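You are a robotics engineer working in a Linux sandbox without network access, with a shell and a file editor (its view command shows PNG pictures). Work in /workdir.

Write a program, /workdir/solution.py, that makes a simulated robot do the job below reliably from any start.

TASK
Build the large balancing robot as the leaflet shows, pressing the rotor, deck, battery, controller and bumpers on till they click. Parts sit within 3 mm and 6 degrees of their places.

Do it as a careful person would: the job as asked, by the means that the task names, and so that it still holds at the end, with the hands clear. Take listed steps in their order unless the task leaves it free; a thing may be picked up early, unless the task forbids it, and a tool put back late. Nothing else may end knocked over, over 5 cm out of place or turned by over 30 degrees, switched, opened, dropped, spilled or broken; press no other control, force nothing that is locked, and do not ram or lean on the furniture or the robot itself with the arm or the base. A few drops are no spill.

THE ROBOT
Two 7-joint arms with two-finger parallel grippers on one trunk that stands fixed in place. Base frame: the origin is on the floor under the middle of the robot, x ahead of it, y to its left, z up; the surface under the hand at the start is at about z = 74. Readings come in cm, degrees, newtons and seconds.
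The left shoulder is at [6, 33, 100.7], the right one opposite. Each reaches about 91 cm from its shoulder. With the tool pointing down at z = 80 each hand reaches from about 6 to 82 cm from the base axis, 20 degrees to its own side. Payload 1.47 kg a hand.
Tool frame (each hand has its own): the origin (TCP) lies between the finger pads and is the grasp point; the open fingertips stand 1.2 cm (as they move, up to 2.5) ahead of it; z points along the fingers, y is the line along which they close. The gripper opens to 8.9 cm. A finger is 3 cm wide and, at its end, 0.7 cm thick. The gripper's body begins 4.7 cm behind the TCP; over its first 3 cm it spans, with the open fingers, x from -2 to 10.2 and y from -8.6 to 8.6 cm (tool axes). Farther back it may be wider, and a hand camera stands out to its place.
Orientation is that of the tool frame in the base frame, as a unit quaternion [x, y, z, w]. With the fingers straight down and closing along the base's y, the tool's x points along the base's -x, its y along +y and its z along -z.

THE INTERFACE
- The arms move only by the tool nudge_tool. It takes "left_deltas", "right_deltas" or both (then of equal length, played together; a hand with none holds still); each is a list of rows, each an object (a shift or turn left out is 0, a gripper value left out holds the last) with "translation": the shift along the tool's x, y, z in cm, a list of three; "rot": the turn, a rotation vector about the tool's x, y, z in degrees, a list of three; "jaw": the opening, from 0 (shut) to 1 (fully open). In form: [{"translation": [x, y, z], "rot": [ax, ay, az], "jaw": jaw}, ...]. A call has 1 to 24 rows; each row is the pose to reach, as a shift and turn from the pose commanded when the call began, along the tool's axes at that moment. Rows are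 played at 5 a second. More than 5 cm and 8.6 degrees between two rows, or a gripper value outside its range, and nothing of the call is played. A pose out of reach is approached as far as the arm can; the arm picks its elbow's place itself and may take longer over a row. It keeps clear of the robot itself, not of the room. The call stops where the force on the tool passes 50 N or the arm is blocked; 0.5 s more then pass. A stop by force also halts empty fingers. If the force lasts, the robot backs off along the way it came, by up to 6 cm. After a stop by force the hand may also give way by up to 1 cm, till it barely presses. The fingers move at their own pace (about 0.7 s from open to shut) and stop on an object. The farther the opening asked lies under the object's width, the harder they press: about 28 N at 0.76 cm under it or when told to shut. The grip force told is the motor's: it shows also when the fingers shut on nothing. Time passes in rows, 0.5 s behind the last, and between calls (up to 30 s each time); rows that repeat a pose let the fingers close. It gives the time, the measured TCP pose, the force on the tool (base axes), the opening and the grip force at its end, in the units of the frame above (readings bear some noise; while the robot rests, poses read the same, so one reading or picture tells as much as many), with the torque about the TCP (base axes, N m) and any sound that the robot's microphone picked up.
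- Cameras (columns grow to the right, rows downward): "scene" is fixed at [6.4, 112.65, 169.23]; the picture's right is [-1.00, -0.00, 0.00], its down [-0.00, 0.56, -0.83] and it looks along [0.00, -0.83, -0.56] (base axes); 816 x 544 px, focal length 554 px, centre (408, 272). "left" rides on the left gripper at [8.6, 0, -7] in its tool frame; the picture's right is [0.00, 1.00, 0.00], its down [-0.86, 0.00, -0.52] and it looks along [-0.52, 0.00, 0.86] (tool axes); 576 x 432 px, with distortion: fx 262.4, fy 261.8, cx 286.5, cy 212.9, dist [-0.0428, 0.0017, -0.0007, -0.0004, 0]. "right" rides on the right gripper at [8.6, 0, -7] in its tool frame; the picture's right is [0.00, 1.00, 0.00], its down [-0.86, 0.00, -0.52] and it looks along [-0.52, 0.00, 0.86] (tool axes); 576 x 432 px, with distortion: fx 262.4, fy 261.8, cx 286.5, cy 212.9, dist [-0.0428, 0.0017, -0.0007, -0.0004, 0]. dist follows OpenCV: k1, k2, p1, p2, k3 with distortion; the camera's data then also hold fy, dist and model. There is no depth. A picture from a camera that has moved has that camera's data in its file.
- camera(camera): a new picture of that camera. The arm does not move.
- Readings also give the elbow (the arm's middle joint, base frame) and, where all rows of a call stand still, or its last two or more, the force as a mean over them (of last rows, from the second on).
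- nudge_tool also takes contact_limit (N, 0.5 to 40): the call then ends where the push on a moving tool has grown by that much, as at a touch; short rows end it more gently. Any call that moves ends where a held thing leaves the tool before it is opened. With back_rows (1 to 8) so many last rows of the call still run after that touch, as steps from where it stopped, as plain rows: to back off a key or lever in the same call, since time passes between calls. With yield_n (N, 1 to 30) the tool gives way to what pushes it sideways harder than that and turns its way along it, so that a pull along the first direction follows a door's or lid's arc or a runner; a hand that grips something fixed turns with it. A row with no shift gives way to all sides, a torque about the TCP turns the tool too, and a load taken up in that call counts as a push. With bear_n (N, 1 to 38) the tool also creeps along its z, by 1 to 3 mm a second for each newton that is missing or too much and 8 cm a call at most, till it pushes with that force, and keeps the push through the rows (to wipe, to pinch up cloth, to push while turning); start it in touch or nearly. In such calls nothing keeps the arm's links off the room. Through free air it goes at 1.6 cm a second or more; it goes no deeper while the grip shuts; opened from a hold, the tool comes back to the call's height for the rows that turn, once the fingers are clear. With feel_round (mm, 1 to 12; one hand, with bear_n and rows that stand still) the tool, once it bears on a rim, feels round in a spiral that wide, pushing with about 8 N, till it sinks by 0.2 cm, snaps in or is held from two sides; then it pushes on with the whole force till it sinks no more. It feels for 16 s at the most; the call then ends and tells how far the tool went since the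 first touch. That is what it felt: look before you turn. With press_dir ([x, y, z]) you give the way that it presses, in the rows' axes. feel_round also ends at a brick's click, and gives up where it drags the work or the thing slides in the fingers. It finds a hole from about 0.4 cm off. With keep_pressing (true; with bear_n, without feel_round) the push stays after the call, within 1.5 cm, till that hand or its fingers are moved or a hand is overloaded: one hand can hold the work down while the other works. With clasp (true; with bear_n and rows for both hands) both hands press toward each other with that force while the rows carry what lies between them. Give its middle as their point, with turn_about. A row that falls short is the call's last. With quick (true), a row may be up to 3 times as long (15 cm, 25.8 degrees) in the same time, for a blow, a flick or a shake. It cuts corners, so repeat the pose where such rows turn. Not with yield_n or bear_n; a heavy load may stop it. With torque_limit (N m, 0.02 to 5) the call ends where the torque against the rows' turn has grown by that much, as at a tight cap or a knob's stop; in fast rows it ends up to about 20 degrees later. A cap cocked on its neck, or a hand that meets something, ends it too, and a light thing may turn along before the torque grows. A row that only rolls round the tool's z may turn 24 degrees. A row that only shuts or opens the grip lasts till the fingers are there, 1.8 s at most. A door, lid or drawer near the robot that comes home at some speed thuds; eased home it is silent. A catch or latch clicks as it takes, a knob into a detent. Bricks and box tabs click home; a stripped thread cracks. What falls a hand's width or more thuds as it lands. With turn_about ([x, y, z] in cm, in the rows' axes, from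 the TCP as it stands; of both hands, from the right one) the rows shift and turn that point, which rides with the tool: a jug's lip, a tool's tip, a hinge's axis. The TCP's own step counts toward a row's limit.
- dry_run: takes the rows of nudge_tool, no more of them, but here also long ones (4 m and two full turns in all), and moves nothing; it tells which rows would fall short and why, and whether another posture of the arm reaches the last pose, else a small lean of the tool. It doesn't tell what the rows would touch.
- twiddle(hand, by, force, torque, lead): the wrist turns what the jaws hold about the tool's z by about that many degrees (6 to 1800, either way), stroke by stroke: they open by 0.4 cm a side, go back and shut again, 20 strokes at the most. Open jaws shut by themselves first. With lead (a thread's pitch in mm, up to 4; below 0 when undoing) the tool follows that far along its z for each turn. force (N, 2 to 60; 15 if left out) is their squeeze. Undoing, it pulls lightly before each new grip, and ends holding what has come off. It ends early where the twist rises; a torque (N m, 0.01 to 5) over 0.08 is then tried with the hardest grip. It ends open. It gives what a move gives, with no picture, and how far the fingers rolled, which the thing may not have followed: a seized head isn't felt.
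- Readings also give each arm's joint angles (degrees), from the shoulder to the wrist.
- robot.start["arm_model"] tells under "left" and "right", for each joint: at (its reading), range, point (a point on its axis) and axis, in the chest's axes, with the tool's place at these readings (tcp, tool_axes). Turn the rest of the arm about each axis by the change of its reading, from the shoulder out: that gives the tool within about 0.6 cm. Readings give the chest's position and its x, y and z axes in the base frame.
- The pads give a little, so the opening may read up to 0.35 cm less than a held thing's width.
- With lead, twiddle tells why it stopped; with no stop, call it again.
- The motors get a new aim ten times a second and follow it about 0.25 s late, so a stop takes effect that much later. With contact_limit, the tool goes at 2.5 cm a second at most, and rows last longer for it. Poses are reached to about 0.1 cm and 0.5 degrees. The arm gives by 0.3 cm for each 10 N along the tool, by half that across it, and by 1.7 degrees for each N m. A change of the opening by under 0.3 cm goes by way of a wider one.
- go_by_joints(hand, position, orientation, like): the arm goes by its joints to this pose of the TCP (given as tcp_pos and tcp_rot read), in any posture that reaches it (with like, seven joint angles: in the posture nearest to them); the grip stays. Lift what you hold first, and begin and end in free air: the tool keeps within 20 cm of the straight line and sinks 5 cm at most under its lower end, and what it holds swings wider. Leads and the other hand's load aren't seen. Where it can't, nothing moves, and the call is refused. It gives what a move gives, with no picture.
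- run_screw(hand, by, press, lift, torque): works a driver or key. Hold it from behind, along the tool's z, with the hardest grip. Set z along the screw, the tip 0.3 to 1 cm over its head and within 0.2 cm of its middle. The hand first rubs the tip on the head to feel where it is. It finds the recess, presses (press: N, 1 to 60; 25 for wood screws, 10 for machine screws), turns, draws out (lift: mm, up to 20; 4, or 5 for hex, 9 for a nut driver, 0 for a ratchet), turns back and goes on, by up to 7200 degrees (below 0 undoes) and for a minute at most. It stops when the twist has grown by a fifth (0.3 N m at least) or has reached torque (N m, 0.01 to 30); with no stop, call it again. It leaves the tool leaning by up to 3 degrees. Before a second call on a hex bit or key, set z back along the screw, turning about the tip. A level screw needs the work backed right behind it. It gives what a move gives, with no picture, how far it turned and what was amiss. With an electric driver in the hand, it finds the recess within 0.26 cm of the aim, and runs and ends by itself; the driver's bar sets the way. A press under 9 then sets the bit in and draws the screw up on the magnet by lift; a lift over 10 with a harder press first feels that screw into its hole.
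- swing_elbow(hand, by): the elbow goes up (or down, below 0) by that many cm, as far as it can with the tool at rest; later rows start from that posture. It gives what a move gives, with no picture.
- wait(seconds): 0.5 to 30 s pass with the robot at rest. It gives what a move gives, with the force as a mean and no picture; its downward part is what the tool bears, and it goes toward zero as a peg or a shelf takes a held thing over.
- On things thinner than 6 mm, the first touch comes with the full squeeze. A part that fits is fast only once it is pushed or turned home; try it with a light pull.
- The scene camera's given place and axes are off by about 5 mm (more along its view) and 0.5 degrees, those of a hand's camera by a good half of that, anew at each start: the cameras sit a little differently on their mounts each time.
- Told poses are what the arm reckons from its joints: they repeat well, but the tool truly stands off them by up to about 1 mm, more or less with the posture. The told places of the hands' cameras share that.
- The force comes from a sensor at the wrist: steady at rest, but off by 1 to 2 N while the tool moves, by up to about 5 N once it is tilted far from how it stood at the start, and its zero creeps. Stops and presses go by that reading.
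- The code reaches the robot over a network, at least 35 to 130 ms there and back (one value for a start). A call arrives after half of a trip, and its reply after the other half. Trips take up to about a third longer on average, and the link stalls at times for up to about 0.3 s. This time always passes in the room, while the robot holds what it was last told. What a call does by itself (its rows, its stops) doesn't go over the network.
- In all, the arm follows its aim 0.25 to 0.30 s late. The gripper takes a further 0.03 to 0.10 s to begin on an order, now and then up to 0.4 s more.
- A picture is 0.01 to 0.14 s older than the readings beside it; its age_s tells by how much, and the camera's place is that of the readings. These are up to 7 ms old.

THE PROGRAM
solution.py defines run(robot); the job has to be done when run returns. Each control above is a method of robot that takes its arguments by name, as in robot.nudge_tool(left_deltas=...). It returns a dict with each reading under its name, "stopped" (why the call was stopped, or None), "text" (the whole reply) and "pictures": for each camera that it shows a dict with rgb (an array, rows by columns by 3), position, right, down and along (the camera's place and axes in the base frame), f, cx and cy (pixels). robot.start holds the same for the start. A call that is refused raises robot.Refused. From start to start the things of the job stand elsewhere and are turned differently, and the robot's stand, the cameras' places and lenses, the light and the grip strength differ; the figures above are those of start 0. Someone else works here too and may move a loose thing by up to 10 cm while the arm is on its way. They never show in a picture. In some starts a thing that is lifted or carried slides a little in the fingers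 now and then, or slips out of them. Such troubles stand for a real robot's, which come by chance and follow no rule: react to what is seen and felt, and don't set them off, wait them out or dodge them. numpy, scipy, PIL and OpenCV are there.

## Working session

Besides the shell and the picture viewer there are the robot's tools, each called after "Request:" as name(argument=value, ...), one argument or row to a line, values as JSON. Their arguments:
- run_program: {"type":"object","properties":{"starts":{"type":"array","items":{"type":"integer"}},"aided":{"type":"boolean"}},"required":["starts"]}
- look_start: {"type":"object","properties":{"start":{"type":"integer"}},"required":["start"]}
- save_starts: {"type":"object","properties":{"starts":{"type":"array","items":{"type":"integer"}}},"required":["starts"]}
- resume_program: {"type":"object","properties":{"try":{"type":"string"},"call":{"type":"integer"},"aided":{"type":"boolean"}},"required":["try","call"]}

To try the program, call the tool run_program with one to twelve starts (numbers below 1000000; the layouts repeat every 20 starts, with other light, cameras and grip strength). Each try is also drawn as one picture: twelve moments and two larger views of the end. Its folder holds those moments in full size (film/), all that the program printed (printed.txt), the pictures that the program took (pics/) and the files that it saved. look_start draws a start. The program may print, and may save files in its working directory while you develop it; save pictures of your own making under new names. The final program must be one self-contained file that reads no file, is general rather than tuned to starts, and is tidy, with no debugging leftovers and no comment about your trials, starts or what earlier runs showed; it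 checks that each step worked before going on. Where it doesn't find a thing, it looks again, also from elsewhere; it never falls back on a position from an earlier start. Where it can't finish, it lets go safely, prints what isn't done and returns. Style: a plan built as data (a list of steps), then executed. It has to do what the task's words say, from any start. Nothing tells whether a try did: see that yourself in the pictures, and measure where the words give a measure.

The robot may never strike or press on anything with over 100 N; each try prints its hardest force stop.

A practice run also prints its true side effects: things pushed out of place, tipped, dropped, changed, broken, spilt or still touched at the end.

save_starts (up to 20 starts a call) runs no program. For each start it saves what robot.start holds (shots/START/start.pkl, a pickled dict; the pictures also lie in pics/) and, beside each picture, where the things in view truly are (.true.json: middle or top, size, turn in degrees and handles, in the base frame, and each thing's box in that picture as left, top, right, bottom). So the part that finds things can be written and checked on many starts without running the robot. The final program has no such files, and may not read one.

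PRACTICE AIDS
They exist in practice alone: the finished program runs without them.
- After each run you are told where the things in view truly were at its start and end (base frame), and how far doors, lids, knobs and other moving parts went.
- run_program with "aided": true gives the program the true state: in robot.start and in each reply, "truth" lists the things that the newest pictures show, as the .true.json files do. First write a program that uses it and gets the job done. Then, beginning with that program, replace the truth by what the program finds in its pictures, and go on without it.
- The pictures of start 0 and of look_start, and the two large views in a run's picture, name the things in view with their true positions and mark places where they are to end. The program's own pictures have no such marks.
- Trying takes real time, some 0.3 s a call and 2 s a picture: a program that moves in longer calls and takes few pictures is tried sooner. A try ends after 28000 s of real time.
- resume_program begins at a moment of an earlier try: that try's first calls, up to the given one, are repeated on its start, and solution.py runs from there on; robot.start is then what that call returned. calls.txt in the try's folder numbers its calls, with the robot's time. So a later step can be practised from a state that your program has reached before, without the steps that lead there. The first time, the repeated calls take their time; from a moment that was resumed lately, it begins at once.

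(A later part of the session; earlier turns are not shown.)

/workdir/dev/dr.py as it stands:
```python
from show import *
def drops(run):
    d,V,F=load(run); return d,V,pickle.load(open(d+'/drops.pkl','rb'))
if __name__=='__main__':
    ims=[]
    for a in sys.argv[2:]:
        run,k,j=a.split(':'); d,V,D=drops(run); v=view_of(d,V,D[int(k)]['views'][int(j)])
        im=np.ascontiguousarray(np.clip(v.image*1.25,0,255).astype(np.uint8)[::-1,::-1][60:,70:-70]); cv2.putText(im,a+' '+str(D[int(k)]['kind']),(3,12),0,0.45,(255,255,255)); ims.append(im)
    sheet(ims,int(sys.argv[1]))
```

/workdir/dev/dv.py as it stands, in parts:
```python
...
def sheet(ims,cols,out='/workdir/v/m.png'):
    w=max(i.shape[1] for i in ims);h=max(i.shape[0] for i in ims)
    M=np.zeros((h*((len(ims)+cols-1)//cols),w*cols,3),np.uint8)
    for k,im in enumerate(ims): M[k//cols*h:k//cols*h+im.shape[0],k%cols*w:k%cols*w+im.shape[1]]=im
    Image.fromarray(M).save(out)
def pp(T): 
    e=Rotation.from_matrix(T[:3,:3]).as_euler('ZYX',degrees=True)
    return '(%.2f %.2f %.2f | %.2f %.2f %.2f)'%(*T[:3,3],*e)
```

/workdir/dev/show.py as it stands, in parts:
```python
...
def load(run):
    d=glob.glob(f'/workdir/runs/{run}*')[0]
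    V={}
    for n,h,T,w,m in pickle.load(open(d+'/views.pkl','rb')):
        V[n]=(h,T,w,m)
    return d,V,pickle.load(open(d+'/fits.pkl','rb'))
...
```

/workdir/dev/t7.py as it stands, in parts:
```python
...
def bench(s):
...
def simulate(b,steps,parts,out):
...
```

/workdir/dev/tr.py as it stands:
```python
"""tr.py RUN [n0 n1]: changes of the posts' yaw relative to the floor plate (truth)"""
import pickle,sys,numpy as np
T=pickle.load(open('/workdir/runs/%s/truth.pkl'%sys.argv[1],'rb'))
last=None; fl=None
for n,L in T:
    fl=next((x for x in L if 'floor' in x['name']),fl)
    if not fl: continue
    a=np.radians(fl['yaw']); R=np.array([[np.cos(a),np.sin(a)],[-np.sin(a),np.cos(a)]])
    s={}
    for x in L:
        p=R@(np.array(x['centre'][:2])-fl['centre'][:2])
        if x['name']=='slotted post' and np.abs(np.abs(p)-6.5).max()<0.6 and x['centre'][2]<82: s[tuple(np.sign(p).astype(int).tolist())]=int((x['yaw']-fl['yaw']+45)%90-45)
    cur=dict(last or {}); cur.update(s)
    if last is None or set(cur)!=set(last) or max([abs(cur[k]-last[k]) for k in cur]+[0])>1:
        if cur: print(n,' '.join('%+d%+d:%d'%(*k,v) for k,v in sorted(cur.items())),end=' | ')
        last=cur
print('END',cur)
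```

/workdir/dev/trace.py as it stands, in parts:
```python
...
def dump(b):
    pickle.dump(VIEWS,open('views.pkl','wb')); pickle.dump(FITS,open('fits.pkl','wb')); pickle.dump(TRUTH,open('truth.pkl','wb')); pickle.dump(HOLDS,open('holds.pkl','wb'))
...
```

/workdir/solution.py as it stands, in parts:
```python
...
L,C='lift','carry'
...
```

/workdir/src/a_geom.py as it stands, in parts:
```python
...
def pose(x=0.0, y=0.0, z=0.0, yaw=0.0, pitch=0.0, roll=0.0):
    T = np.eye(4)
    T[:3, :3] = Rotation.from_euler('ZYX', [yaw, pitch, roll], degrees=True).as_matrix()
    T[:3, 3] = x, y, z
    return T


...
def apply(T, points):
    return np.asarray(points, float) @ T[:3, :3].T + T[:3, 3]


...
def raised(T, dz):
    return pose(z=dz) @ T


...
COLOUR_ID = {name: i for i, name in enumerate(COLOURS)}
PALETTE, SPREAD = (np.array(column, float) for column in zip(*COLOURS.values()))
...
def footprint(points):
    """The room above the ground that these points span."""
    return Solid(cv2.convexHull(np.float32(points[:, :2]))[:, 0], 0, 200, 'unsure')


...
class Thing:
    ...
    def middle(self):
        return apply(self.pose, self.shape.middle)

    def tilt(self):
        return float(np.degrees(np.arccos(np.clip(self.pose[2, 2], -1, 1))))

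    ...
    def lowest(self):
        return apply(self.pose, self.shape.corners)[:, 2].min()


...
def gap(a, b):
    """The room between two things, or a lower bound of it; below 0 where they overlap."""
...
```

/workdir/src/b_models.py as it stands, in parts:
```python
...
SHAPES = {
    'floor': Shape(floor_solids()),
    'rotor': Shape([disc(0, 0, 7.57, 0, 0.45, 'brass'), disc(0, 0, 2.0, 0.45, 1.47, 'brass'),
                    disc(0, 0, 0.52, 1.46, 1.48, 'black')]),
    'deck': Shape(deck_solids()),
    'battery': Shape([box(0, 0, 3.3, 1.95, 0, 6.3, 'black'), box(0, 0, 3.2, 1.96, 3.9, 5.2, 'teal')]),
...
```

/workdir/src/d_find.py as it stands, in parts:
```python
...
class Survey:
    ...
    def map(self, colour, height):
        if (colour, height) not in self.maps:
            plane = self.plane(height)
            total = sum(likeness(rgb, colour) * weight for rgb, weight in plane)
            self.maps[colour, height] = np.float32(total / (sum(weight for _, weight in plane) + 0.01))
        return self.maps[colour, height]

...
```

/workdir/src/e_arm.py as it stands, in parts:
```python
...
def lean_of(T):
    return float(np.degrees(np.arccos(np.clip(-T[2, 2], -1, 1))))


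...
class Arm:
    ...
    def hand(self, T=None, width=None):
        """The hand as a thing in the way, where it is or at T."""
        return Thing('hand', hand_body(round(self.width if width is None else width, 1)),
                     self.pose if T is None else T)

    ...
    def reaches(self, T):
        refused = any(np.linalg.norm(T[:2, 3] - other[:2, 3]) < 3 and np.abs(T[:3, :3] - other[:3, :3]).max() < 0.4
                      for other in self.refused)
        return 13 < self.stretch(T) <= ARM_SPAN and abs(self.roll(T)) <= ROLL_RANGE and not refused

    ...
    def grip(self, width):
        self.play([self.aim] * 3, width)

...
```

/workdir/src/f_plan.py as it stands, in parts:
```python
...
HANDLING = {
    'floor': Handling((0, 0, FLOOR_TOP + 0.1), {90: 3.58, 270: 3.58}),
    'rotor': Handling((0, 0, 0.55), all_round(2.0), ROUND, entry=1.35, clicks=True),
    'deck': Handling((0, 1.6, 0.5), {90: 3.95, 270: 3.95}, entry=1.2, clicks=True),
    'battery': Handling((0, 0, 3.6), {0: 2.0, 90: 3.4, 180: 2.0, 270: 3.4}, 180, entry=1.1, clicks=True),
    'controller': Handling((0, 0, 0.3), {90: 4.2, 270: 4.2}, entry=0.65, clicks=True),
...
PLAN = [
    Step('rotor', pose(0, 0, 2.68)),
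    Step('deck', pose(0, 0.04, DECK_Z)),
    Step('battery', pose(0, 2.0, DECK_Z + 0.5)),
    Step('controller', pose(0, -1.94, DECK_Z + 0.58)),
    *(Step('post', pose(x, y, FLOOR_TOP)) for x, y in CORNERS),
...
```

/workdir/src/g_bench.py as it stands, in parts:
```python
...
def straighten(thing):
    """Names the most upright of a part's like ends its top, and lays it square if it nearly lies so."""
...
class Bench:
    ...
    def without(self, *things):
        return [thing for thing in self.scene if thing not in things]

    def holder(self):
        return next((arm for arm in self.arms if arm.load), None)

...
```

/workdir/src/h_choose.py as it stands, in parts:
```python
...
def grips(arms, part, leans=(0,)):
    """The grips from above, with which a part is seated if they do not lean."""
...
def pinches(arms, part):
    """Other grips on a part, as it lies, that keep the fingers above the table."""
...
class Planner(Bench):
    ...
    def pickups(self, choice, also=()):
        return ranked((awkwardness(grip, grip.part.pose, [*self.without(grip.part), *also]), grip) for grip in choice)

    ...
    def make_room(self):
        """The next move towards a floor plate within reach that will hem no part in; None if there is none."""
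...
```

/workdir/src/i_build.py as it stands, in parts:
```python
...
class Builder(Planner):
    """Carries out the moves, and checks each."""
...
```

```bash
cd /workdir && cat dev/t7.py | head -70; cat dev/dv.py; cat dev/show.py; ls runs/019_start2/*.pkl; sed -n 252,264p runs/019_start0/trace.txt | cut -c1-200; sed -n 399,408p runs/019_start2/trace.txt | cut -c1-250
```

```text
# offline planner test on the layouts
from data import *
class R: pass
def bench(s):
    r=R(); r.start=pickle.load(open(f'/workdir/shots/{s}/start.pkl','rb')); b=Builder(r)
    f=sorted(glob.glob(f'/workdir/runs/*_start{s}/scene.pkl'))
    if f:
        d=pickle.load(open(f[-1],'rb')); b.scene=[Thing(k,SHAPES[k],T) for k,T,_ in d['scene']]; b.table=footprint(GRID[d['table']] if d['table'].dtype==bool else d['table'])
        for t,(_,_,i) in zip(b.scene,d['scene']): t.base=None if i is None else b.scene[i]
    else:
        b.scene=truth_things(s); x0=min(t.pose[0,3] for t in b.scene)-4
        b.table=footprint(GRID[(GRID[...,0]>x0)&(np.abs(GRID[...,1]-5)<58)])
        for t in b.scene:
            if t.kind=='post': t.base=[q for q in b.scene if q.kind=='post rack'][0]
            if t.kind.endswith('face'): t.base=[q for q in b.scene if q.kind=='face rack'][0]
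    b.floor=[t for t in b.scene if t.kind=='floor'][0]
    return b
def simulate(b,steps,parts,out):
    for k in range(5):
        m=b.choose(steps,parts); g=m.grip; t=g.part; parts=[t]; held=b.holder()
        pl='' if held else '%.0f'%lean_of(t.pose@g.tool)
        if m.taker:
            out.append('PASS[%s %s lean%s w%.1f meet %.0f/%.0f room %.2f]'%(t.kind[:3],g.arm.name[0],pl,g.width,lean_of(m.goal@g.tool),lean_of(m.goal@m.taker.tool),gap(g.hand(m.goal),m.taker.hand(m.goal))))
            g.arm.load=None; a=m.taker.arm; a.pose=m.goal@m.taker.tool; a.width=m.taker.width
            a.take(t,max((inv(m.taker.tool)@u for u in tumbles(t.kind)),key=lambda T:-T[2,2])); t.pose=a.pose@a.hold; continue
        g.arm.load=None
        if not m.step:
            out.append('RELAY[%s %s lean%s/%.0f %s->%s]'%(t.kind[:3],g.arm.name[0],pl,lean_of(m.goal@g.tool),t.pose[:2,3].round(),(m.goal[:3,3]-[0,0,74]).round(1))); t.pose=m.goal; t.base=None; level([t]); continue
        c=(0 if held else awkwardness(g,t.pose,b.without(t)))+awkwardness(g,b.floor.pose@m.goal,b.without(t))
        txt='%s:%s%.0f'%(t.kind[:2],g.arm.name[0],c)+(' lean'+pl if pl not in('','0') else '')
        if HANDLING[t.kind].edge_on:
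            tg=raised(b.floor.pose@m.goal,12.6); g.arm.hold=inv(g.tool); txt+="w%d"%len(b.watching_poses(g.arm,tg@g.tool))
        out.append(txt); t.pose=b.floor.pose@m.goal; t.base=b.floor; return m.step
    raise Unfinished('loop')
if __name__=='__main__':
  for s in map(int,sys.argv[1:]):
    b=bench(s); out=[]; t0=time.time()
    try:
        while m:=b.make_room():
            t=m.grip.part; out.append('SHIFT[%s %s %s->%s]'%(t.kind,m.grip.arm.name[0],t.pose[:2,3].round(),m.goal[:2,3].round())); t.pose=m.goal
        steps=list(PLAN)
        while steps:
            parts=[t for t in b.scene if t.kind==steps[0].kind and t.base is not b.floor]
            if not parts: steps.pop(0); continue
            steps.remove(simulate(b,[q for q in steps if q.kind==steps[0].kind],parts,out))
    except Unfinished as e: out.append('FAIL '+str(e))
    print(s,'%.0fs'%(time.time()-t0),' '.join(out),flush=True)
import sys,glob,json,os,pickle,time
import numpy as np, cv2
from PIL import Image
_src=''.join(open(f).read() for f in sorted(glob.glob('/workdir/src/[a-y]_*.py')))
exec(compile(_src,'src','exec'),globals())
np.set_printoptions(precision=3,suppress=True,linewidth=200)
def pic(path):
    d=json.load(open(path+'.json')); d['rgb']=np.array(Image.open(path+'.png').convert('RGB')); return d
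def thing(kind,x,y,yaw,z=0): return Thing(kind,SHAPES[kind],pose(x,y,TABLE_Z+z,yaw))
def overlay(view,things,scene,S=4,pad=15,box_=None,wire=False,size=None):
    E=[Edges(view,t,scene) for t in things]; E=[e for e in E if len(e)]
    allp=np.concatenate([view.project(apply(t.pose,t.shape.corners)) for t in things])
    allp=allp[allp[:,0]>-98]
    x0,y0=np.maximum(allp.min(0)-pad,0).astype(int); x1,y1=np.minimum(allp.max(0)+pad,[576,432]).astype(int)
    if box_: x0,y0,x1,y1=box_
    if size: S=size/max(x1-x0,y1-y0,1)
    im=np.clip(255*(np.clip(view.image[y0:y1,x0:x1],0,None)/230.)**0.8,0,255).astype(np.uint8)
    im=cv2.resize(im,None,fx=S,fy=S,interpolation=cv2.INTER_CUBIC)
    f=lambda p:tuple(np.round(((p-[x0,y0]+0.5)*S-0.5)*16).astype(int).tolist())
    if wire:
        for t in things:
            P=apply(t.pose,t.shape.points); eye=view.pose[:3,3]; d=np.linalg.norm(P-eye,axis=1)
            vis=cast(list({id(q):q for q in [t,*scene]}.values())+view.hands(),eye,(P-eye)/d[:,None])[0]>d-0.04
            for p in view.project(P[vis]): cv2.circle(im,f(p),10,(0,255,255),-1,cv2.LINE_AA,4)
    for e in E:
        P,g,o,c=e.measure(3)
        for p,oo,cc in zip(view.project(P),o,c):
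            cv2.circle(im,f(p),16,(255,0,255) if cc>0.2 and abs(oo)<0.7 else (255,255,0) if cc>0.2 else (255,0,0),-1,cv2.LINE_AA,4)
    return im[::-1,::-1]
def sheet(ims,cols,out='/workdir/v/m.png'):
    w=max(i.shape[1] for i in ims);h=max(i.shape[0] for i in ims)
    M=np.zeros((h*((len(ims)+cols-1)//cols),w*cols,3),np.uint8)
    for k,im in enumerate(ims): M[k//cols*h:k//cols*h+im.shape[0],k%cols*w:k%cols*w+im.shape[1]]=im
    Image.fromarray(M).save(out)
def pp(T): 
    e=Rotation.from_matrix(T[:3,:3]).as_euler('ZYX',degrees=True)
    return '(%.2f %.2f %.2f | %.2f %.2f %.2f)'%(*T[:3,3],*e)
# usage: show.py run cols size N[:kind] ...   overlays of the logged fits on picture N
from dv import *
def load(run):
    d=glob.glob(f'/workdir/runs/{run}*')[0]
    V={}
    for n,h,T,w,m in pickle.load(open(d+'/views.pkl','rb')):
        V[n]=(h,T,w,m)
    return d,V,pickle.load(open(d+'/fits.pkl','rb'))
def view_of(d,V,n,mount=None):
    h,T,w,m=V[n]; f=sorted(glob.glob(f'{d}/pics/*_{h}.png')); idx=[k for k in sorted(V) if V[k][0]==h].index(n)
    v=View(pic(f[idx+1][:-4]),T[:3,3],m if mount is None else mount,hand_mask(round(w,1))); v.table=table_of(d); v.n=n; return v
@functools.cache
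def table_of(d):
    t=pickle.load(open(d+'/scene.pkl','rb'))['table']
    return footprint(GRID[t] if t.dtype==bool else t)
mk=lambda L:[Thing(k,SHAPES[k],T) for k,T in L]
if __name__=='__main__':
    d,V,F=load(sys.argv[1]); cols,size=int(sys.argv[2]),int(sys.argv[3]); ims=[]
    for a in sys.argv[4:]:
        n,_,kind=a.partition(':'); n=int(n); v=view_of(d,V,n)
        fs=[f for f in F if n in f[0] and (not kind or f[1][0][0].startswith(kind.rstrip('+')))]
        if not fs: ims.append(cv2.resize(np.clip(v.image*1.2,0,255).astype(np.uint8)[::-1,::-1],None,fx=size/576,fy=size/576)); continue
        _,th,sc,s=fs[-1]; th,sc=mk(th),mk(sc)
        im=np.ascontiguousarray(overlay(v,th,th+sc,size=size,wire=kind.endswith('+')))
        cv2.putText(im,'%d %s %.2f'%(n,th[0].kind,s),(3,12),0,0.45,(255,255,255)); ims.append(im)
    sheet(ims,cols)
runs/019_start2/fits.pkl
runs/019_start2/found_0066.pkl
runs/019_start2/found_0118.pkl
runs/019_start2/found_0151.pkl
runs/019_start2/found_0451.pkl
runs/019_start2/holds.pkl
runs/019_start2/scene.pkl
runs/019_start2/scene_0048.pkl
runs/019_start2/scene_0085.pkl
runs/019_start2/scene_0100.pkl
runs/019_start2/scene_0132.pkl
runs/019_start2/scene_0268.pkl
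runs/019_start2/scene_0269.pkl
runs/019_start2/scene_0270.pkl
runs/019_start2/scene_0381.pkl
runs/019_start2/scene_0405.pkl
runs/019_start2/scene_0467.pkl
runs/019_start2/scene_0579.pkl
runs/019_start2/truth.pkl
runs/019_start2/views.pkl
== MOVE post left from (51.36 24.75 76.29 | 175.40 52.32 -87.62) grip (-2.04 0.00 0.72 | 180.00 -76.84 0.00) w 1.6 pass (42.51 4.74 104.55 | -116.62 45.97 -34.88) real 704
  #160 l t=410 joints -> [55.3, 24.71, 95.71] [ -9  43  21  61   4 114 -81] Fz -0.3 w 8.88
  #161 l t=412 n=3 [0. 0. 0.] jaw 2.6 -> [55.28, 24.69, 95.8] F [-0.4, -0.3, 0.3] w 2.57
  #162 l t=419 n=9 [-2.96 -8.83 11.05] {'lim': 6} -> [55.24, 24.74, 81.3] F [-0.1, -0.5, 0.5] w 2.57
  #163 l look
     fit post x1 v1 share 0.87 (51.40 24.26 76.30 | 176.74 50.19 -86.46) moved [-0.05  0.07  0.48  0.12 -0.95 -2.08]
  #164 l t=420 n=3 [ 0.4  -0.25  1.55] {'lim': 6} -> [54.49, 24.03, 80.04] F [-0.2, -0.3, 0.4] w 2.57
  #165 l t=422 n=4 [0.   0.   2.34] {'lim': 5} -> [53.01, 23.58, 78.37] F [-0.1, 0.1, 0.6] w 2.57
  #166 l t=424 n=6 [ 0.  -0.   0.6] {'lim': 4} -> [52.58, 23.42, 77.91] F [-0.2, -0.2, 0.6] w 2.57
  #167 l t=425 n=3 [0. 0. 0.] jaw 0.0 -> [52.57, 23.42, 77.94] F [-0.9, -0.4, 1.7] w 2.24
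  #168 l t=427 n=3 [0. 0. 0.] jaw 2.6 -> [52.57, 23.42, 77.94] F [-0.1, -0.3, 0.4] w 2.65
  #169 l t=428 n=4 [-0.    0.   -5.44] -> [56.06, 24.46, 81.88] F [-0.4, -0.3, 0.2] w 2.65
!!  Setback the fingers missed the post
!!  Setback the battery has turned in the fingers
== MOVE battery right from (32.98 3.77 80.79 | 131.59 0.52 -0.10) grip (-0.12 0.00 3.53 | -0.00 -8.11 180.00) w 2.0 seat (0.00 2.00 5.30 | 0.00 0.00 0.00) real 1048
  #269 REFUSED go_by_joints {'hand': 'left', 'position': [32.0, 52.0, 106.0], 'orientation': [0.9506290344445351, 0.3103295649322685, -5.820924021045193e-17, 1.9002205418754665e-17], 'like': [-36.15818543980833, 0, 0, 110, 0, 70 it found no way there
!!  Setback the left arm did not get where it was sent
== MOVE battery right from (32.98 3.77 80.79 | 131.59 0.52 -0.10) grip (-0.12 0.00 3.53 | -0.00 -8.11 180.00) w 2.0 seat (0.00 2.00 5.30 | 0.00 0.00 0.00) real 1051
  #270 REFUSED go_by_joints {'hand': 'left', 'position': [32.0, 52.0, 106.0], 'orientation': [0.9506290344445351, 0.3103295649322685, -5.820924021045193e-17, 1.9002205418754665e-17], 'like': [-36.15818543980833, 0, 0, 110, 0, 70 it found no way there
!!  Setback the left arm did not get where it was sent
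== MOVE battery right from (32.98 3.77 80.79 | 131.59 0.52 -0.10) grip (-0.12 0.00 3.53 | -0.00 -8.11 180.00) w 2.0 seat (0.00 2.00 5.30 | 0.00 0.00 0.00) real 1051
  #271 l t=653 joints -> [32.01, 52.03, 105.97] [-35 -31  -1 130   0  81   0] Fz 0.5 w 8.89
  #272 r t=655 n=5 [  1.59   0.04 -12.58] -> [33.03, 3.68, 97.06] F [-0.7, -0.1, -0.5] w 2.0
```

```bash
cd /workdir && grep -n -i -E "force|block|stopp" runs/019_start2/trace.txt | cut -c1-330 | head; sed -n 262,300p runs/019_start2/trace.txt | cut -c1-190
```

```text
827:  #578 r t=1400 n=22 [-0.12 -0.01  2.  ] {'lim': 36} -> [35.8, 6.31, 81.11] F [-1.2, -0.3, 3.3] w 4.16 stops so far: 1, the hardest at 50 N stopped in row 16 (right hand): the force on the tool passed its limit at 50 N (the readings are from after the stop); the commanded pose is now the measured one
  #163 r t=392 joints -> [32.87, 3.7, 99.66] [ 43  -4  11 116   0  67 -78] Fz -0.5 w 2.0
  #164 r look
     fit floor x2 v1 share 0.92 (34.49 5.13 73.94 | 131.72 -0.08 0.06) moved [ 0.09 -0.16 -0.06  0.06 -0.08 -0.05]
     hold True 0.0s shares [0.97 0.97]  vs gripped [-0.03  0.    0.04 -0.   -0.14  0.  ] foot [-0.05  0.    0.04]
  #165 r t=393 n=1 [ 0.11  0.16 -0.  ] {'lim': 6} -> [33.02, 3.82, 99.64] F [-0.8, 0.0, -0.5] w 2.0
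  #166 r t=399 n=14 [ 0.02 -0.01 12.62] {'lim': 6} -> [32.96, 3.87, 87.0] F [-0.7, -0.2, -0.4] w 2.0
  #167 r look
     fit floor x2 v1 share 0.93 (34.51 5.11 73.91 | 131.77 -0.01 0.18) moved [-0.03 -0.   -0.09  0.18 -0.01  0.05]
     hold True 0.0s shares [0.97 0.97]  vs gripped [-0.02  0.01  0.03  0.01 -0.11 -0.  ] foot [-0.03  0.01  0.03]
  #168 r t=405 n=23 [ 0.   -0.    2.14] {'lim': 4} -> [32.98, 3.85, 84.92] F [-0.7, 0.0, -0.5] w 2.0
  #169 r t=410 n=21 [ 0.   -0.    1.94] {'lim': 12} -> [33.02, 3.87, 83.32] F [-2.5, -2.4, 6.5] w 2.0
  #170 r t=412 n=22 [0.01 0.   2.  ] {'lim': 18} -> [33.02, 3.89, 83.32] F [-1.2, -0.4, 0.6] w 2.0 CONTACT row 11
  #171 r t=416 n=22 [ 0.01 -0.    2.  ] {'lim': 26} -> [32.97, 3.89, 83.32] F [-1.3, -0.8, 1.4] w 2.0 CONTACT row 15
  #172 r t=421 n=22 [0.01 0.   2.  ] {'lim': 36} -> [32.99, 3.98, 82.83] F [-8.1, -10.0, 30.3] w 2.0
  #173 r t=424 n=10 [-0.02 -0.   -4.13] {'lim': 6} -> [32.93, 3.85, 85.39] F [-0.7, 0.1, -0.8] w 2.0
  #174 l t=425 n=3 [0. 0. 0.] jaw 8.9 -> [32.01, 52.02, 105.98] F [-0.2, 0.8, 0.6] w 8.89
  #175 l t=429 joints -> [15.67, 6.67, 93.96] [122 -48 -25 161 -52  77 -66] Fz 0.9 w 8.89
  #176 r look
     fit floor x2 v1 share 0.91 (34.52 5.13 73.93 | 131.71 0.01 0.22) moved [ 0.01 -0.02 -0.07  0.22  0.01 -0.05]
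  #177 l look
     fit floor x2 v1 share 0.84 (34.42 5.12 74.00 | 131.60 -0.02 0.14) moved [ 0.06  0.09  0.08 -0.08 -0.03 -0.11]
     hold True 0.7s shares [0.85 0.85]  vs gripped [ 0.08  0.01 -0.51  0.   -1.12 -0.  ] foot [-0.04  0.01 -0.51]
  #178 r t=431 n=3 [-0.01  0.   -1.04] {'lim': 6} -> [32.97, 3.83, 86.48] F [-1.0, 0.0, -0.6] w 2.0
  #179 r t=432 n=1 [-0.13  0.08  0.  ] {'lim': 6} -> [33.09, 3.84, 86.43] F [-0.8, 0.0, -0.3] w 2.0
  #180 r t=437 n=22 [-0.03  0.01  2.1 ] {'lim': 4} -> [33.1, 3.84, 84.32] F [-0.7, 0.1, -0.6] w 2.0
  #181 r t=442 n=22 [-0.03  0.01  2.01] {'lim': 12} -> [33.09, 3.84, 82.85] F [-1.1, -0.1, 0.7] w 2.0 CONTACT row 22
  #182 r t=445 n=22 [-0.03  0.01  2.  ] {'lim': 18} -> [33.06, 3.78, 82.84] F [-1.3, -0.5, 1.0] w 2.0 CONTACT row 10
  #183 r t=449 n=21 [-0.03  0.02  2.  ] {'lim': 26} -> [33.09, 3.81, 82.81] F [-1.4, 0.4, 0.8] w 2.0 CONTACT row 15
  #184 r t=454 n=22 [-0.03  0.01  2.  ] {'lim': 36} -> [33.09, 3.89, 82.27] F [-8.9, -10.0, 30.3] w 2.0
  #185 r t=456 n=10 [ 0.06 -0.02 -4.16] {'lim': 6} -> [33.07, 3.78, 84.93] F [-0.6, 0.2, -0.5] w 2.0
  #186 r look
     fit floor x2 v1 share 0.92 (34.53 5.18 73.91 | 131.69 -0.02 0.23) moved [ 0.03 -0.04 -0.09  0.23 -0.02 -0.02]
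  #187 l look
     fit floor x2 v1 share 0.84 (34.46 5.15 74.01 | 131.59 -0.05 0.16) moved [ 0.02  0.07  0.1  -0.07 -0.03 -0.1 ]
     hold True 0.6s shares [0.44 0.88] SLID vs gripped [ 0.06  0.01 -1.03  0.   -1.89 -0.  ] foot [-0.14  0.01 -1.04]
  #188 r t=459 n=2 [ 0.02 -0.   -0.96] {'lim': 6} -> [33.06, 3.74, 85.92] F [-0.8, 0.1, -0.6] w 2.0
  #189 r t=460 n=1 [0.2  0.05 0.  ] {'lim': 6} -> [33.07, 3.94, 85.91] F [-0.9, 0.2, -0.6] w 2.0
  #190 r t=460 n=1 [ 0.04 -0.04  0.  ] -> [32.92, 3.91, 85.84] F [-0.7, 0.2, -0.5] w 2.0
  #191 r t=461 n=1 [0.   0.07 0.  ] -> [32.94, 3.91, 85.84] F [-1.0, 0.2, -0.6] w 2.0
```

```bash
cd /workdir/dev && cat > t21.py <<'E'
# planner on a saved scene: t21.py file kind x y
from t7 import *
def scene_bench(f,s=0):
    b=bench(s); d=pickle.load(open(f,'rb')); b.scene=[Thing(k,SHAPES[k.replace('lost ','')],T) for k,T,_ in d['scene']]; b.table=footprint(d['table'])
    for t,(_,_,i) in zip(b.scene,d['scene']): t.base=None if i is None else b.scene[i]
    b.floor=b.scene[0]; return b
if __name__=='__main__':
    b=scene_bench(sys.argv[1]); kind=sys.argv[2]; xy=np.array(sys.argv[3:5],float)
    t=min((t for t in b.scene if t.kind==kind),key=lambda t:np.linalg.norm(t.middle()[:2]-xy))
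    print(pp(t.pose),[(o.kind,round(gap(o,t),2)) for o in b.without(t) if gap(o,t)<4])
    G=grips(b.arms,t,(0,-12,12,-24,24)); P=pinches(b.arms,t); print(len(G),len(P),len(b.pickups(G)),len(b.pickups(P)))
    rows=[]
    for g in G+P:
        h=g.hand(t.pose); o=min(b.without(t),key=lambda o:gap(h,o)); rows.append((gap(h,o),o.kind,g.arm.name,g.arm.reaches(t.pose@g.tool),pp(g.tool),lean_of(t.pose@g.tool),h.lowest()-74))
    for r in sorted(rows,key=lambda r:-r[0])[:int(sys.argv[5])]: print('%.2f %s %s %s %s lean %.0f low %.2f'%r)
E
python t21.py ../runs/019_start2/found_0118.pkl deck 45 17 10; python t21.py ../runs/019_start0/found_0187.pkl post 50.5 18.7 10; python show.py 019_start2 2 500 117:deck+ 113:deck+ ; cp ../v/m.png ../v/m1.png; python show.py 019_start0 2 500 187:post+ 183:post+; python -c "
from PIL import Image
a,b=Image.open('../v/m1.png'),Image.open('../v/m.png'); m=Image.new('RGB',(max(a.width,b.width),a.height+b.height)); m.paste(a,(0,0)); m.paste(b,(0,a.height)); m.save('../v/m.png')"; grep -n LOCATE ../runs/019_start2/trace.txt ../runs/019_start0/trace.txt | cut -c1-200 | head -20
```

```text
(45.64 17.68 75.09 | -78.84 15.18 2.99) [('floor', np.float64(2.81)), ('post rack', np.float64(0.08)), ('post', np.float64(2.63)), ('post', np.float64(1.07)), ('post', np.float64(0.22)), ('post', np.float64(0.05))]
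20 12 0 0
-1.02 post right False (0.00 2.10 3.16 | -90.00 -12.00 180.00) lean 18 low 1.05
-1.02 post right True (0.00 2.10 3.16 | 90.00 12.00 180.00) lean 18 low 1.05
-1.02 post left True (0.00 2.10 3.16 | -90.00 -12.00 180.00) lean 18 low 1.05
-1.02 post left True (0.00 2.10 3.16 | 90.00 12.00 180.00) lean 18 low 1.05
-1.25 post right True (0.00 3.59 1.97 | 90.00 2.99 180.00) lean 15 low 0.25
-1.25 post left True (0.00 3.59 1.97 | 90.00 2.99 180.00) lean 15 low 0.25
-1.25 post right True (0.00 3.59 1.97 | -90.00 -2.99 180.00) lean 15 low 0.25
-1.25 post left True (0.00 3.59 1.97 | -90.00 -2.99 180.00) lean 15 low 0.25
-1.25 post right True (0.00 3.59 1.92 | -90.00 -2.99 180.00) lean 15 low 0.20
-1.25 post left True (0.00 3.59 1.92 | -90.00 -2.99 180.00) lean 15 low 0.20
(51.19 24.75 75.97 | 173.16 1.16 -88.44) [('floor', np.float64(-0.04)), ('post rack', np.float64(-0.08)), ('post', np.float64(0.15))]
40 248 0 0
-0.37 post right False (0.00 -2.04 3.51 | -90.00 -76.56 -0.00) lean 15 low 1.28
-0.37 post left True (0.00 -2.04 3.51 | -90.00 -76.56 -0.00) lean 15 low 1.28
-0.38 post right False (0.00 -2.10 1.26 | 90.00 -88.44 180.00) lean 1 low 1.58
-0.38 post left True (0.00 -2.10 1.26 | 90.00 -88.44 180.00) lean 1 low 1.58
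-0.39 post right False (0.00 -1.30 1.24 | 90.00 -88.44 180.00) lean 1 low 0.78
-0.39 post left True (0.00 -1.30 1.24 | 90.00 -88.44 180.00) lean 1 low 0.78
-0.42 post rack right False (0.00 -1.26 3.70 | -90.00 -76.56 -0.00) lean 15 low 0.50
-0.42 post rack left True (0.00 -1.26 3.70 | -90.00 -76.56 -0.00) lean 15 low 0.50
-0.64 plain face right False (0.00 -1.26 0.90 | -90.00 -76.56 -0.00) lean 15 low 0.43
-0.64 plain face left True (0.00 -1.26 0.90 | -90.00 -76.56 -0.00) lean 15 low 0.43
../runs/019_start2/trace.txt:93:  LOCATE rotor share 0.94 (26.12 -26.73 73.96 | -46.51 -0.57 -0.07) middle [ 26.11 -26.72  74.7 ] views [52, 54, 56, 58]
../runs/019_start2/trace.txt:102:  LOCATE rotor share 0.81 (26.12 -26.73 73.99 | 39.08 -0.01 -0.08) middle [ 26.11 -26.73  74.73] views [60, 62, 64, 66]
../runs/019_start2/trace.txt:171:  LOCATE deck share 0.76 (45.62 17.63 75.17 | -78.71 16.33 2.73) middle [45.62 17.41 75.91] views [104, 106, 108, 110]
../runs/019_start2/trace.txt:180:  LOCATE deck share 0.79 (45.64 17.68 75.09 | -78.84 15.18 2.99) middle [45.64 17.47 75.84] views [112, 114, 116, 118]
../runs/019_start2/trace.txt:237:  LOCATE battery share 0.93 (46.27 19.52 77.44 | -78.71 -23.11 1.75) middle [45.93 20.71 80.34] views [136, 138, 140, 142]
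../runs/019_start2/trace.txt:247:  LOCATE battery share 0.82 (61.77 -19.22 74.04 | -47.99 -0.25 -0.52) middle [ 61.78 -19.19  77.19] views [145, 147, 149, 151]
../runs/019_start2/trace.txt:621:  LOCATE controller share 0.66 (37.36 3.14 74.86 | 58.12 -3.07 -55.18) middle [36.64  3.55 75.44] views [409, 411, 413, 415]
../runs/019_start2/trace.txt:631:  LOCATE controller share 0.28 (37.13 7.35 76.71 | 165.74 -14.98 -136.90) middle [36.77  6.73 76.  ] views [418, 420, 422, 424]
../runs/019_start2/trace.txt:660:  LOCATE controller share 0.70 (41.98 -42.14 74.86 | -65.60 2.65 70.20) middle [ 41.12 -42.54  75.2 ] views [427, 429, 431, 433, 436, 438, 440, 442]
../runs/019_start2/trace.txt:670:  LOCATE controller share 0.67 (41.91 -42.09 74.92 | -64.90 1.01 69.95) middle [ 41.05 -42.5   75.26] views [445, 447, 449, 451]
../runs/019_start0/trace.txt:90:  LOCATE post share 0.77 (56.85 18.33 87.27 | 4.08 -0.04 179.96) middle [56.85 18.32 81.22] views [52, 54, 56, 58]
../runs/019_start0/trace.txt:99:  LOCATE post share 0.79 (56.82 18.32 87.32 | 3.77 -0.00 -179.96) middle [56.82 18.32 81.27] views [60, 62, 64, 66]
../runs/019_start0/trace.txt:199:  LOCATE post share 0.54 (50.30 12.79 74.95 | -13.83 -51.63 -78.87) middle [50.83 18.77 75.67] views [118, 120, 122, 124]
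../runs/019_start0/trace.txt:208:  LOCATE post share 0.47 (50.26 12.77 75.09 | -12.68 -49.50 -80.17) middle [50.8  18.76 75.76] views [126, 128, 130, 132]
../runs/019_start0/trace.txt:240:  LOCATE post share 0.56 (51.25 24.73 75.95 | -6.91 9.83 88.65) middle [50.55 18.73 76.09] views [135, 137, 139, 141, 144, 146, 148, 150]
../runs/019_start0/trace.txt:250:  LOCATE post share 0.53 (51.36 24.75 76.29 | 175.40 52.32 -87.62) middle [50.68 18.74 76.44] views [153, 155, 157, 159]
../runs/019_start0/trace.txt:282:  LOCATE post share 0.42 (50.16 12.77 75.07 | 174.89 -32.98 84.03) middle [51.04 18.73 75.6 ] views [173, 175, 177, 179]
../runs/019_start0/trace.txt:291:  LOCATE post share 0.55 (49.74 12.74 76.30 | -6.84 -1.16 -91.56) middle [50.47 18.75 76.14] views [181, 183, 185, 187]Traceback (most recent call last):
  File "/workdir/dev/show.py", line 20, in <module>
    n,_,kind=a.partition(':'); n=int(n); v=view_of(d,V,n)
                                           ~~~~~~~^^^^^^^
  File "/workdir/dev/show.py", line 10, in view_of
    h,T,w,m=V[n]; f=sorted(glob.glob(f'{d}/pics/*_{h}.png')); idx=[k for k in sorted(V) if V[k][0]==h].index(n)
            ~^^^
KeyError: 117
```

```bash
cd /workdir/dev && python show.py 019_start2 2 450 118:deck+ 114:deck+ ; cp ../v/m.png ../v/m1.png; python show.py 019_start0 2 450 187:post+ 183:post+; python -c "
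from PIL import Image
a,b=Image.open('../v/m1.png'),Image.open('../v/m.png'); m=Image.new('RGB',(max(a.width,b.width),a.height+b.height)); m.paste(a,(0,0)); m.paste(b,(0,a.height)); m.save('../v/m.png')"
```

```text
(no output)
```

View /workdir/v/m.png

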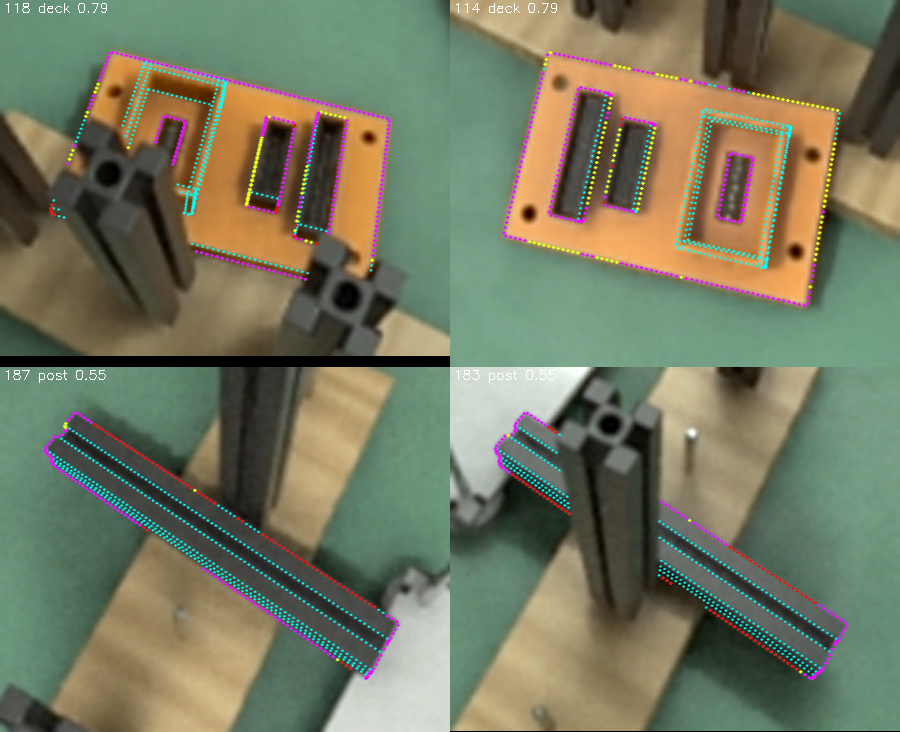

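```bash
cd /workdir; python -c "import mujoco" 2>&1 | tail -1; python -c "import pybullet" 2>&1 | tail -1; python -c "import numba" 2>&1 | tail -1; which gcc cc; ls dev; cat dev/data.py | head -40; cat dev/ed.py; cat dev/t8.py | head -40
```

```text
ModuleNotFoundError: No module named 'pybullet'
ModuleNotFoundError: No module named 'numba'
camlib.py
crop.py
data.py
dr.py
dv.py
e1.py
ed.py
hv.py
hv2.py
inject.py
mock.py
mont.py
ortho.py
pfit.py
show.py
t1.py
t10.py
t11.py
t12.py
t13.py
t14.py
t15.py
t16.py
t17.py
t18.py
t19.py
t2.py
t20.py
t21.py
t3.py
t4.py
t5.py
t6.py
t7.py
t8.py
t9.py
tr.py
trace.py
x1.py
x2.py
x3.py
x4.py
x5.py
x6.py
xlib.py
from dv import *
KIND={'cube floor plate':'floor','slotted post':'post','plain face':'plain face','blue drive face':'drive face','cube top plate':'top','brass rotor':'rotor','orange deck':'deck','black battery':'battery','green controller':'controller','round bumper':'bumper'}
def truth_things(s):
    T={}
    for c in ['scene','left','right']:
        for t in json.load(open(f'/workdir/shots/{s%20}/pics/000_{c}.true.json'))['things']: T[(t['name'],tuple(t['centre']))]=t
    out=[]
    for t in T.values():
        k=KIND[t['name']]; x,y,_=t['centre']; yaw=t['yaw']
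        th=thing(k,x,y,yaw,t['foot_top_z'][0]-74)
        if k=='drive face': th.pose=th.pose@pose(0,0.7,0)
        out.append(th)
    for rack,kinds in (('post rack',['post']),('face rack',['plain face','drive face'])):
        P=[t for t in out if t.kind in kinds]; c=np.mean([t.pose[:3,3] for t in P],0)
        P.sort(key=lambda t:t.pose[0,3]); d=P[-1].pose[:2,3]-P[0].pose[:2,3]
        yaw=np.degrees(np.arctan2(d[1],d[0]))-90
        out.append(thing(rack,c[0],c[1],yaw))
    return out
def views_of(run,h,width=8.88,mount=np.eye(4)):
    H=hand_mask(width); fs=sorted(glob.glob(f'/workdir/runs/{run}/pics/*_{h}.png'))[1:]
    P=[pic(f[:-4]) for f in fs]
    if os.path.exists(f'/workdir/runs/{run}/log.pkl'):
        tcp=[T[:3,3] for n,T,told,q in pickle.load(open(f'/workdir/runs/{run}/log.pkl','rb')) if n==h]
    else:
        tcp=[np.array(p['position'])-np.array([p['right'],p['down'],p['along']]).T@CAMERA_MOUNT[:3,:3].T@CAMERA_MOUNT[:3,3] for p in P]
    return [View(p,t,mount,H) for p,t in zip(P,tcp)]
def sub(f,a,b,n=1):
    f='/workdir/'+f; s=open(f).read(); assert s.count(a)>=1,(f,a); assert n==0 or s.count(a)==n,(f,a,s.count(a)); open(f,'w').write(s.replace(a,b))
from dr import *
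d,V,D=drops('016_start2'); ims=[]
sc=mk(D[2]['scene']); r=[t for t in sc if t.kind=='face rack'][0]
vs=[view_of(d,V,n) for n in D[2]['views']+D[4]['views']]
print(fit([r],vs,sc,ON_TABLE))
for v in vs[4:8:2]: ims.append(overlay(v,[r],sc,size=480,wire=True,pad=4))
d,V,F=load('015_start5'); 
f=[f for f in F if 205 in f[0]][-1]; sc=mk(f[2]); r=[t for t in sc if t.kind=='post rack'][0]
for n in (205,211): ims.append(overlay(view_of(d,V,n),[r],sc,size=480,wire=True,pad=4))
sheet(ims,2)which: no gcc in (/usr/local/sbin:/usr/local/bin:/usr/sbin:/usr/bin:/sbin:/bin)
which: no cc in (/usr/local/sbin:/usr/local/bin:/usr/sbin:/usr/bin:/sbin:/bin)
```

```bash
cd /workdir && python -c "import mujoco; print(mujoco.__version__)"
```

```text
3.10.0
```

```bash
cd /workdir/dev && cat > drops.py <<'E'
# makes random resting poses of dropped parts with my own models: drops.pkl
from t7 import *
import mujoco
def mesh_xml(things,part):
    A,B=[],[]
    def geoms(t,i):
        g=''
        for j,s in enumerate(t.shape.solids):
            A.append('<mesh name="m%d_%d" vertex="%s"/>'%(i,j,' '.join('%.5f'%v for v in (s.corners/100).ravel())))
            g+='<geom type="mesh" mesh="m%d_%d" density="2000"/>'%(i,j)
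        return g
    for i,t in enumerate(things+[part]):
        q=Rotation.from_matrix(t.pose[:3,:3]).as_quat()[[3,0,1,2]]
        B.append('<body pos="%s" quat="%s">%s%s</body>'%(' '.join(map(str,t.pose[:3,3]/100)),' '.join(map(str,q)),'<freejoint/>' if t is part else '',geoms(t,i)))
    return '<mujoco><option timestep="0.0005" cone="elliptic" noslip_iterations="2"/><default><geom friction="0.6 0.005 0.0005" condim="6" solref="0.004 0.6"/></default><asset>%s</asset><worldbody><geom type="plane" size="2 2 .1" pos="0 0 0.74"/>%s</worldbody></mujoco>'%(''.join(A),''.join(B))
def fall(things,part,rnd):
    near=[t for t in things if np.linalg.norm(t.middle()[:2]-part.middle()[:2])<t.shape.radius+25]
    m=mujoco.MjModel.from_xml_string(mesh_xml(near,part)); d=mujoco.MjData(m)
    d.qvel[:3]=rnd.normal(0,0.06,3); d.qvel[3:]=rnd.normal(0,0.7,3)
    mujoco.mj_step(m,d,4000)
    T=np.eye(4); T[:3,:3]=Rotation.from_quat(d.qpos[[4,5,6,3]]).as_matrix(); T[:3,3]=d.qpos[:3]*100; return T
if __name__=='__main__':
  out=[]; rnd=np.random.default_rng(int(sys.argv[1]))
  for s in range(int(sys.argv[1]),20,2):
    b=bench(s)
    while m:=b.make_room(): m.grip.part.pose=m.goal
    steps=list(PLAN); counts=Counter()
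    while steps:
        kind=steps[0].kind; parts=[t for t in b.scene if t.kind==kind and t.base is not b.floor]
        if not parts: steps.pop(0); continue
        before=[(t.kind,t.pose.copy(),b.scene.index(t.base) if t.base else None) for t in b.scene]; todo=[PLAN.index(q) for q in steps]
        step=simulate(b,[q for q in steps if q.kind==kind],parts,[]); steps.remove(step)
        i=next(i for i,t in enumerate(b.scene) if t.base is b.floor and before[i][2]!=b.scene.index(b.floor)); part=b.scene[i]; src=before[i][1]
        for mode in ['lift','carry','carry']:
            if mode=='lift': T=raised(src,rnd.uniform(2,17))
            else:
                u=rnd.uniform(0,1); T=pose(*((1-u)*src[:2,3]+u*part.pose[:2,3]),93.5,rnd.uniform(0,360))
            R=fall(b.without(part),replace(part,pose=T),rnd)
            sc=list(before); sc[i]=(kind,R,None)
            out.append(dict(s=s,scene=sc,i=i,kind=kind,mode=mode,todo=todo,origin=src))
    print(s,len(out),flush=True)
  pickle.dump(out,open('drops%s.pkl'%sys.argv[1],'wb'))
E
(time python drops.py 0 > d0.log 2>&1 &) ; time python drops.py 1 > d1.log 2>&1; tail -3 d0.log d1.log
```

```text
real	1m39.923s
user	1m38.440s
sys	0m0.464s

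real	1m51.478s
user	1m50.565s
sys	0m0.487s
tail: option used in invalid context -- 3
```

```bash
cd /workdir/dev && cat > t22.py <<'E'
# planner on simulated drops: t22.py stride offset [kinds]  -> res.pkl
from t7 import *
import multiprocessing as mp
D=pickle.load(open('drops0.pkl','rb'))+pickle.load(open('drops1.pkl','rb'))
@functools.cache
def table(s): return bench(s).table
def setup(k):
    c=D[k]; r=R(); r.start=pickle.load(open('/workdir/shots/0/start.pkl','rb')); b=Builder(r); b.table=table(c['s'])
    b.scene=[Thing(q,SHAPES[q],T) for q,T,_ in c['scene']]
    for t,(_,_,i) in zip(b.scene,c['scene']): t.base=None if i is None else b.scene[i]
    b.floor=next(t for t in b.scene if t.kind=='floor'); part=b.scene[c['i']]; straighten(part)
    return b,part,[PLAN[j] for j in c['todo'] if PLAN[j].kind==part.kind]
def one(k):
    b,part,steps=setup(k); out=[]; t0=time.time(); tilt=part.tilt(); z=part.lowest()-74
    near=[o.kind for o in b.without(part) if gap(o,part)<1]
    try:
        parts=[part]+[t for t in b.scene if t.kind==part.kind and t.base is not b.floor and t is not part]
        while part.base is not b.floor:
            steps.remove(simulate(b,steps,parts if 'OTHERS' in os.environ else [part],out)); parts=[t for t in parts if t.base is not b.floor]
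        ok=True
    except Unfinished as e: ok=False; out.append('FAIL '+str(e)[:4]+(' held' if b.holder() else ' pickups %d'%len(b.pickups(grips(b.arms,part,(0,-12,12,-24,24))+pinches(b.arms,part)))))
    return dict(k=k,ok=ok,kind=part.kind,mode=D[k]['mode'],tilt=tilt,z=z,near=near,out=out,t=time.time()-t0)
if __name__=='__main__':
    if sys.argv[1]=='failed': ks=[r['k'] for r in pickle.load(open(sys.argv[2],'rb')) if not r['ok']]
    else: ks=range(int(sys.argv[2]),len(D),int(sys.argv[1]))
    ks=[k for k in ks if len(sys.argv)<5 or D[k]['kind'][:3] in sys.argv[4:]]
    with mp.Pool(2) as p: res=p.map(one,ks,1)
    pickle.dump(res,open(sys.argv[3],'wb'))
    for kind in HANDLING:
        rr=[r for r in res if r['kind']==kind]
        if rr: print(kind,'%d/%d'%(sum(r['ok'] for r in rr),len(rr)),'max %.0fs'%max(r['t'] for r in rr))
E
python - <<'E'
import pickle,collections
D=pickle.load(open('drops0.pkl','rb'))+pickle.load(open('drops1.pkl','rb')); print(len(D),collections.Counter(d['kind'] for d in D))
E
time timeout 560 python t22.py 4 0 res0.pkl
```

```text
948 Counter({'post': 240, 'bumper': 168, 'drive face': 120, 'plain face': 120, 'rotor': 60, 'deck': 60, 'battery': 60, 'controller': 60, 'top': 60})
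rotor 13/15 max 2s
deck 11/14 max 2s
battery 14/15 max 2s
controller 15/16 max 3s
post 36/60 max 6s
drive face 28/29 max 2s
plain face 31/31 max 2s
top 14/15 max 5s
bumper 36/42 max 5s
real	2m14.213s
user	4m22.708s
sys	0m0.845s
```

```bash
cd /workdir/dev && cat > t23.py <<'E'
import pickle,sys
for r in pickle.load(open(sys.argv[1],'rb')):
    if not r['ok'] and (len(sys.argv)<3 or r['kind'][:3] in sys.argv[2:]): print(r['k'],r['kind'],r['mode'],'tilt %.0f z %.1f'%(r['tilt'],r['z']),','.join(sorted(set(r['near']))),'|',' '.join(o[:22] for o in r['out'])[:70])
E
python t23.py res0.pkl
```

```text
16 post carry tilt 90 z 1.6 floor,post rack | FAIL no h pickups 0
20 post carry tilt 90 z 1.6 floor,post,post rack | FAIL no h pickups 0
44 bumper carry tilt 90 z 0.0  | FAIL no h pickups 22
52 rotor carry tilt 180 z 0.0 floor | FAIL no h pickups 0
120 post lift tilt 90 z 0.0 floor,post | FAIL no h pickups 0
196 bumper carry tilt 180 z 0.0  | FAIL no h pickups 1
212 post carry tilt 82 z -0.0 floor,leaflet | FAIL no h pickups 0
268 post carry tilt 81 z -0.0 post rack | FAIL no h pickups 0
308 post carry tilt 90 z -0.0 floor,post rack | FAIL no h pickups 0
320 drive face carry tilt 54 z -0.0 post rack | FAIL no h pickups 0
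332 top carry tilt 51 z -0.0 drive face,floor,plain face,post | FAIL no h pickups 6
368 post carry tilt 90 z 1.6 floor,post,post rack | FAIL no h pickups 0
404 post carry tilt 90 z 0.0 floor,post rack | FAIL no h pickups 0
408 post lift tilt 90 z 1.2 drive face,face rack,post rack | FAIL no h pickups 0
412 post carry tilt 90 z 0.0 post rack | FAIL no h pickups 0
436 rotor carry tilt 117 z 1.6 floor | FAIL no h pickups 1
440 deck carry tilt 49 z 1.6 floor,rotor | FAIL no h pickups 0
452 post carry tilt 90 z 1.6 floor | FAIL no h pickups 0
492 post lift tilt 90 z 0.0 face rack,post rack | FAIL no h pickups 0
500 post carry tilt 82 z -0.0 floor,post | FAIL no h pickups 0
536 controller carry tilt 0 z 1.6 floor,rotor | FAIL no h pickups 0
544 post carry tilt 90 z 1.3 floor,post,post rack | FAIL no h pickups 0
548 post carry tilt 90 z 1.6 floor,post,post rack,rotor | FAIL no h pickups 0
568 bumper carry tilt 180 z 0.0  | FAIL no h pickups 0
588 post lift tilt 83 z -0.0 face rack,post,post rack | FAIL no h pickups 0
640 post carry tilt 90 z 1.4 face rack,plain face,post rack | FAIL no h pickups 0
676 deck carry tilt 20 z 2.3 floor,rotor | FAIL no h pickups 0
688 post carry tilt 79 z -0.0 floor | FAIL no h pickups 0
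716 bumper carry tilt 90 z 0.0  | FAIL no h pickups 28
724 battery carry tilt 90 z 0.0  | FAIL no h pickups 0
732 post lift tilt 85 z 0.5 floor,post,post rack | FAIL no h pickups 0
736 post carry tilt 82 z -0.0 post rack | FAIL no h pickups 0
760 bumper carry tilt 180 z 0.0  | FAIL no h pickups 0
784 post carry tilt 90 z 0.0 leaflet,post rack | FAIL no h pickups 0
808 bumper carry tilt 133 z -0.0 drive face,floor | FAIL no h pickups 0
832 post carry tilt 90 z 1.4 floor,post rack | FAIL no h pickups 0
836 post carry tilt 90 z 0.0 post rack | FAIL no h pickups 0
908 deck carry tilt 45 z -0.0 floor | FAIL no h pickups 0
916 post carry tilt 90 z 0.0 face rack | FAIL no h pickups 0
```

```bash
cd /workdir/dev && cat > t24.py <<'E'
# top views of drop cases
from t22 import *
def top(b,part,S=7,R=16,extra=()):
    c=part.middle()[:2]; im=np.full((2*R*S,2*R*S,3),(40,70,50),np.uint8); L=[]
    for t in [*b.scene,*extra]:
        for s in t.shape.solids:
            P=apply(t.pose,s.corners); L.append((P[:,2].max() if t.kind!='hand' else 200,P,t,s))
    for z,P,t,s in sorted(L,key=lambda x:x[0]):
        px=np.int32(np.c_[c[1]-P[:,1]+R,c[0]-P[:,0]+R]*S*16); h=cv2.convexHull(px)
        col=(255,60,255) if t is part else (230,230,0) if s.colour==COLOUR_ID['unsure'] and z>76.5 else tuple(int(v*1.3) for v in PALETTE[s.colour])
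        if t.kind=='hand': cv2.polylines(im,[h],True,(0,255,255),1,cv2.LINE_AA,4)
        else: cv2.fillConvexPoly(im,h,col,cv2.LINE_AA,4)
    return im
if __name__=='__main__':
    ims=[]
    for k in map(int,sys.argv[1:]):
        b,part,steps=setup(k); im=top(b,part); m=part.middle()
        cv2.putText(im,'%d t%.0f (%.0f %.0f) z%.1f'%(k,part.tilt(),m[0],m[1],part.lowest()-74),(2,12),0,0.4,(255,255,255)); im[-1]=255; im[:,-1]=255; ims.append(im)
    sheet(ims,6)
E
python t24.py $(python t23.py res0.pkl pos | cut -d' ' -f1)
```

```text
(no output)
```

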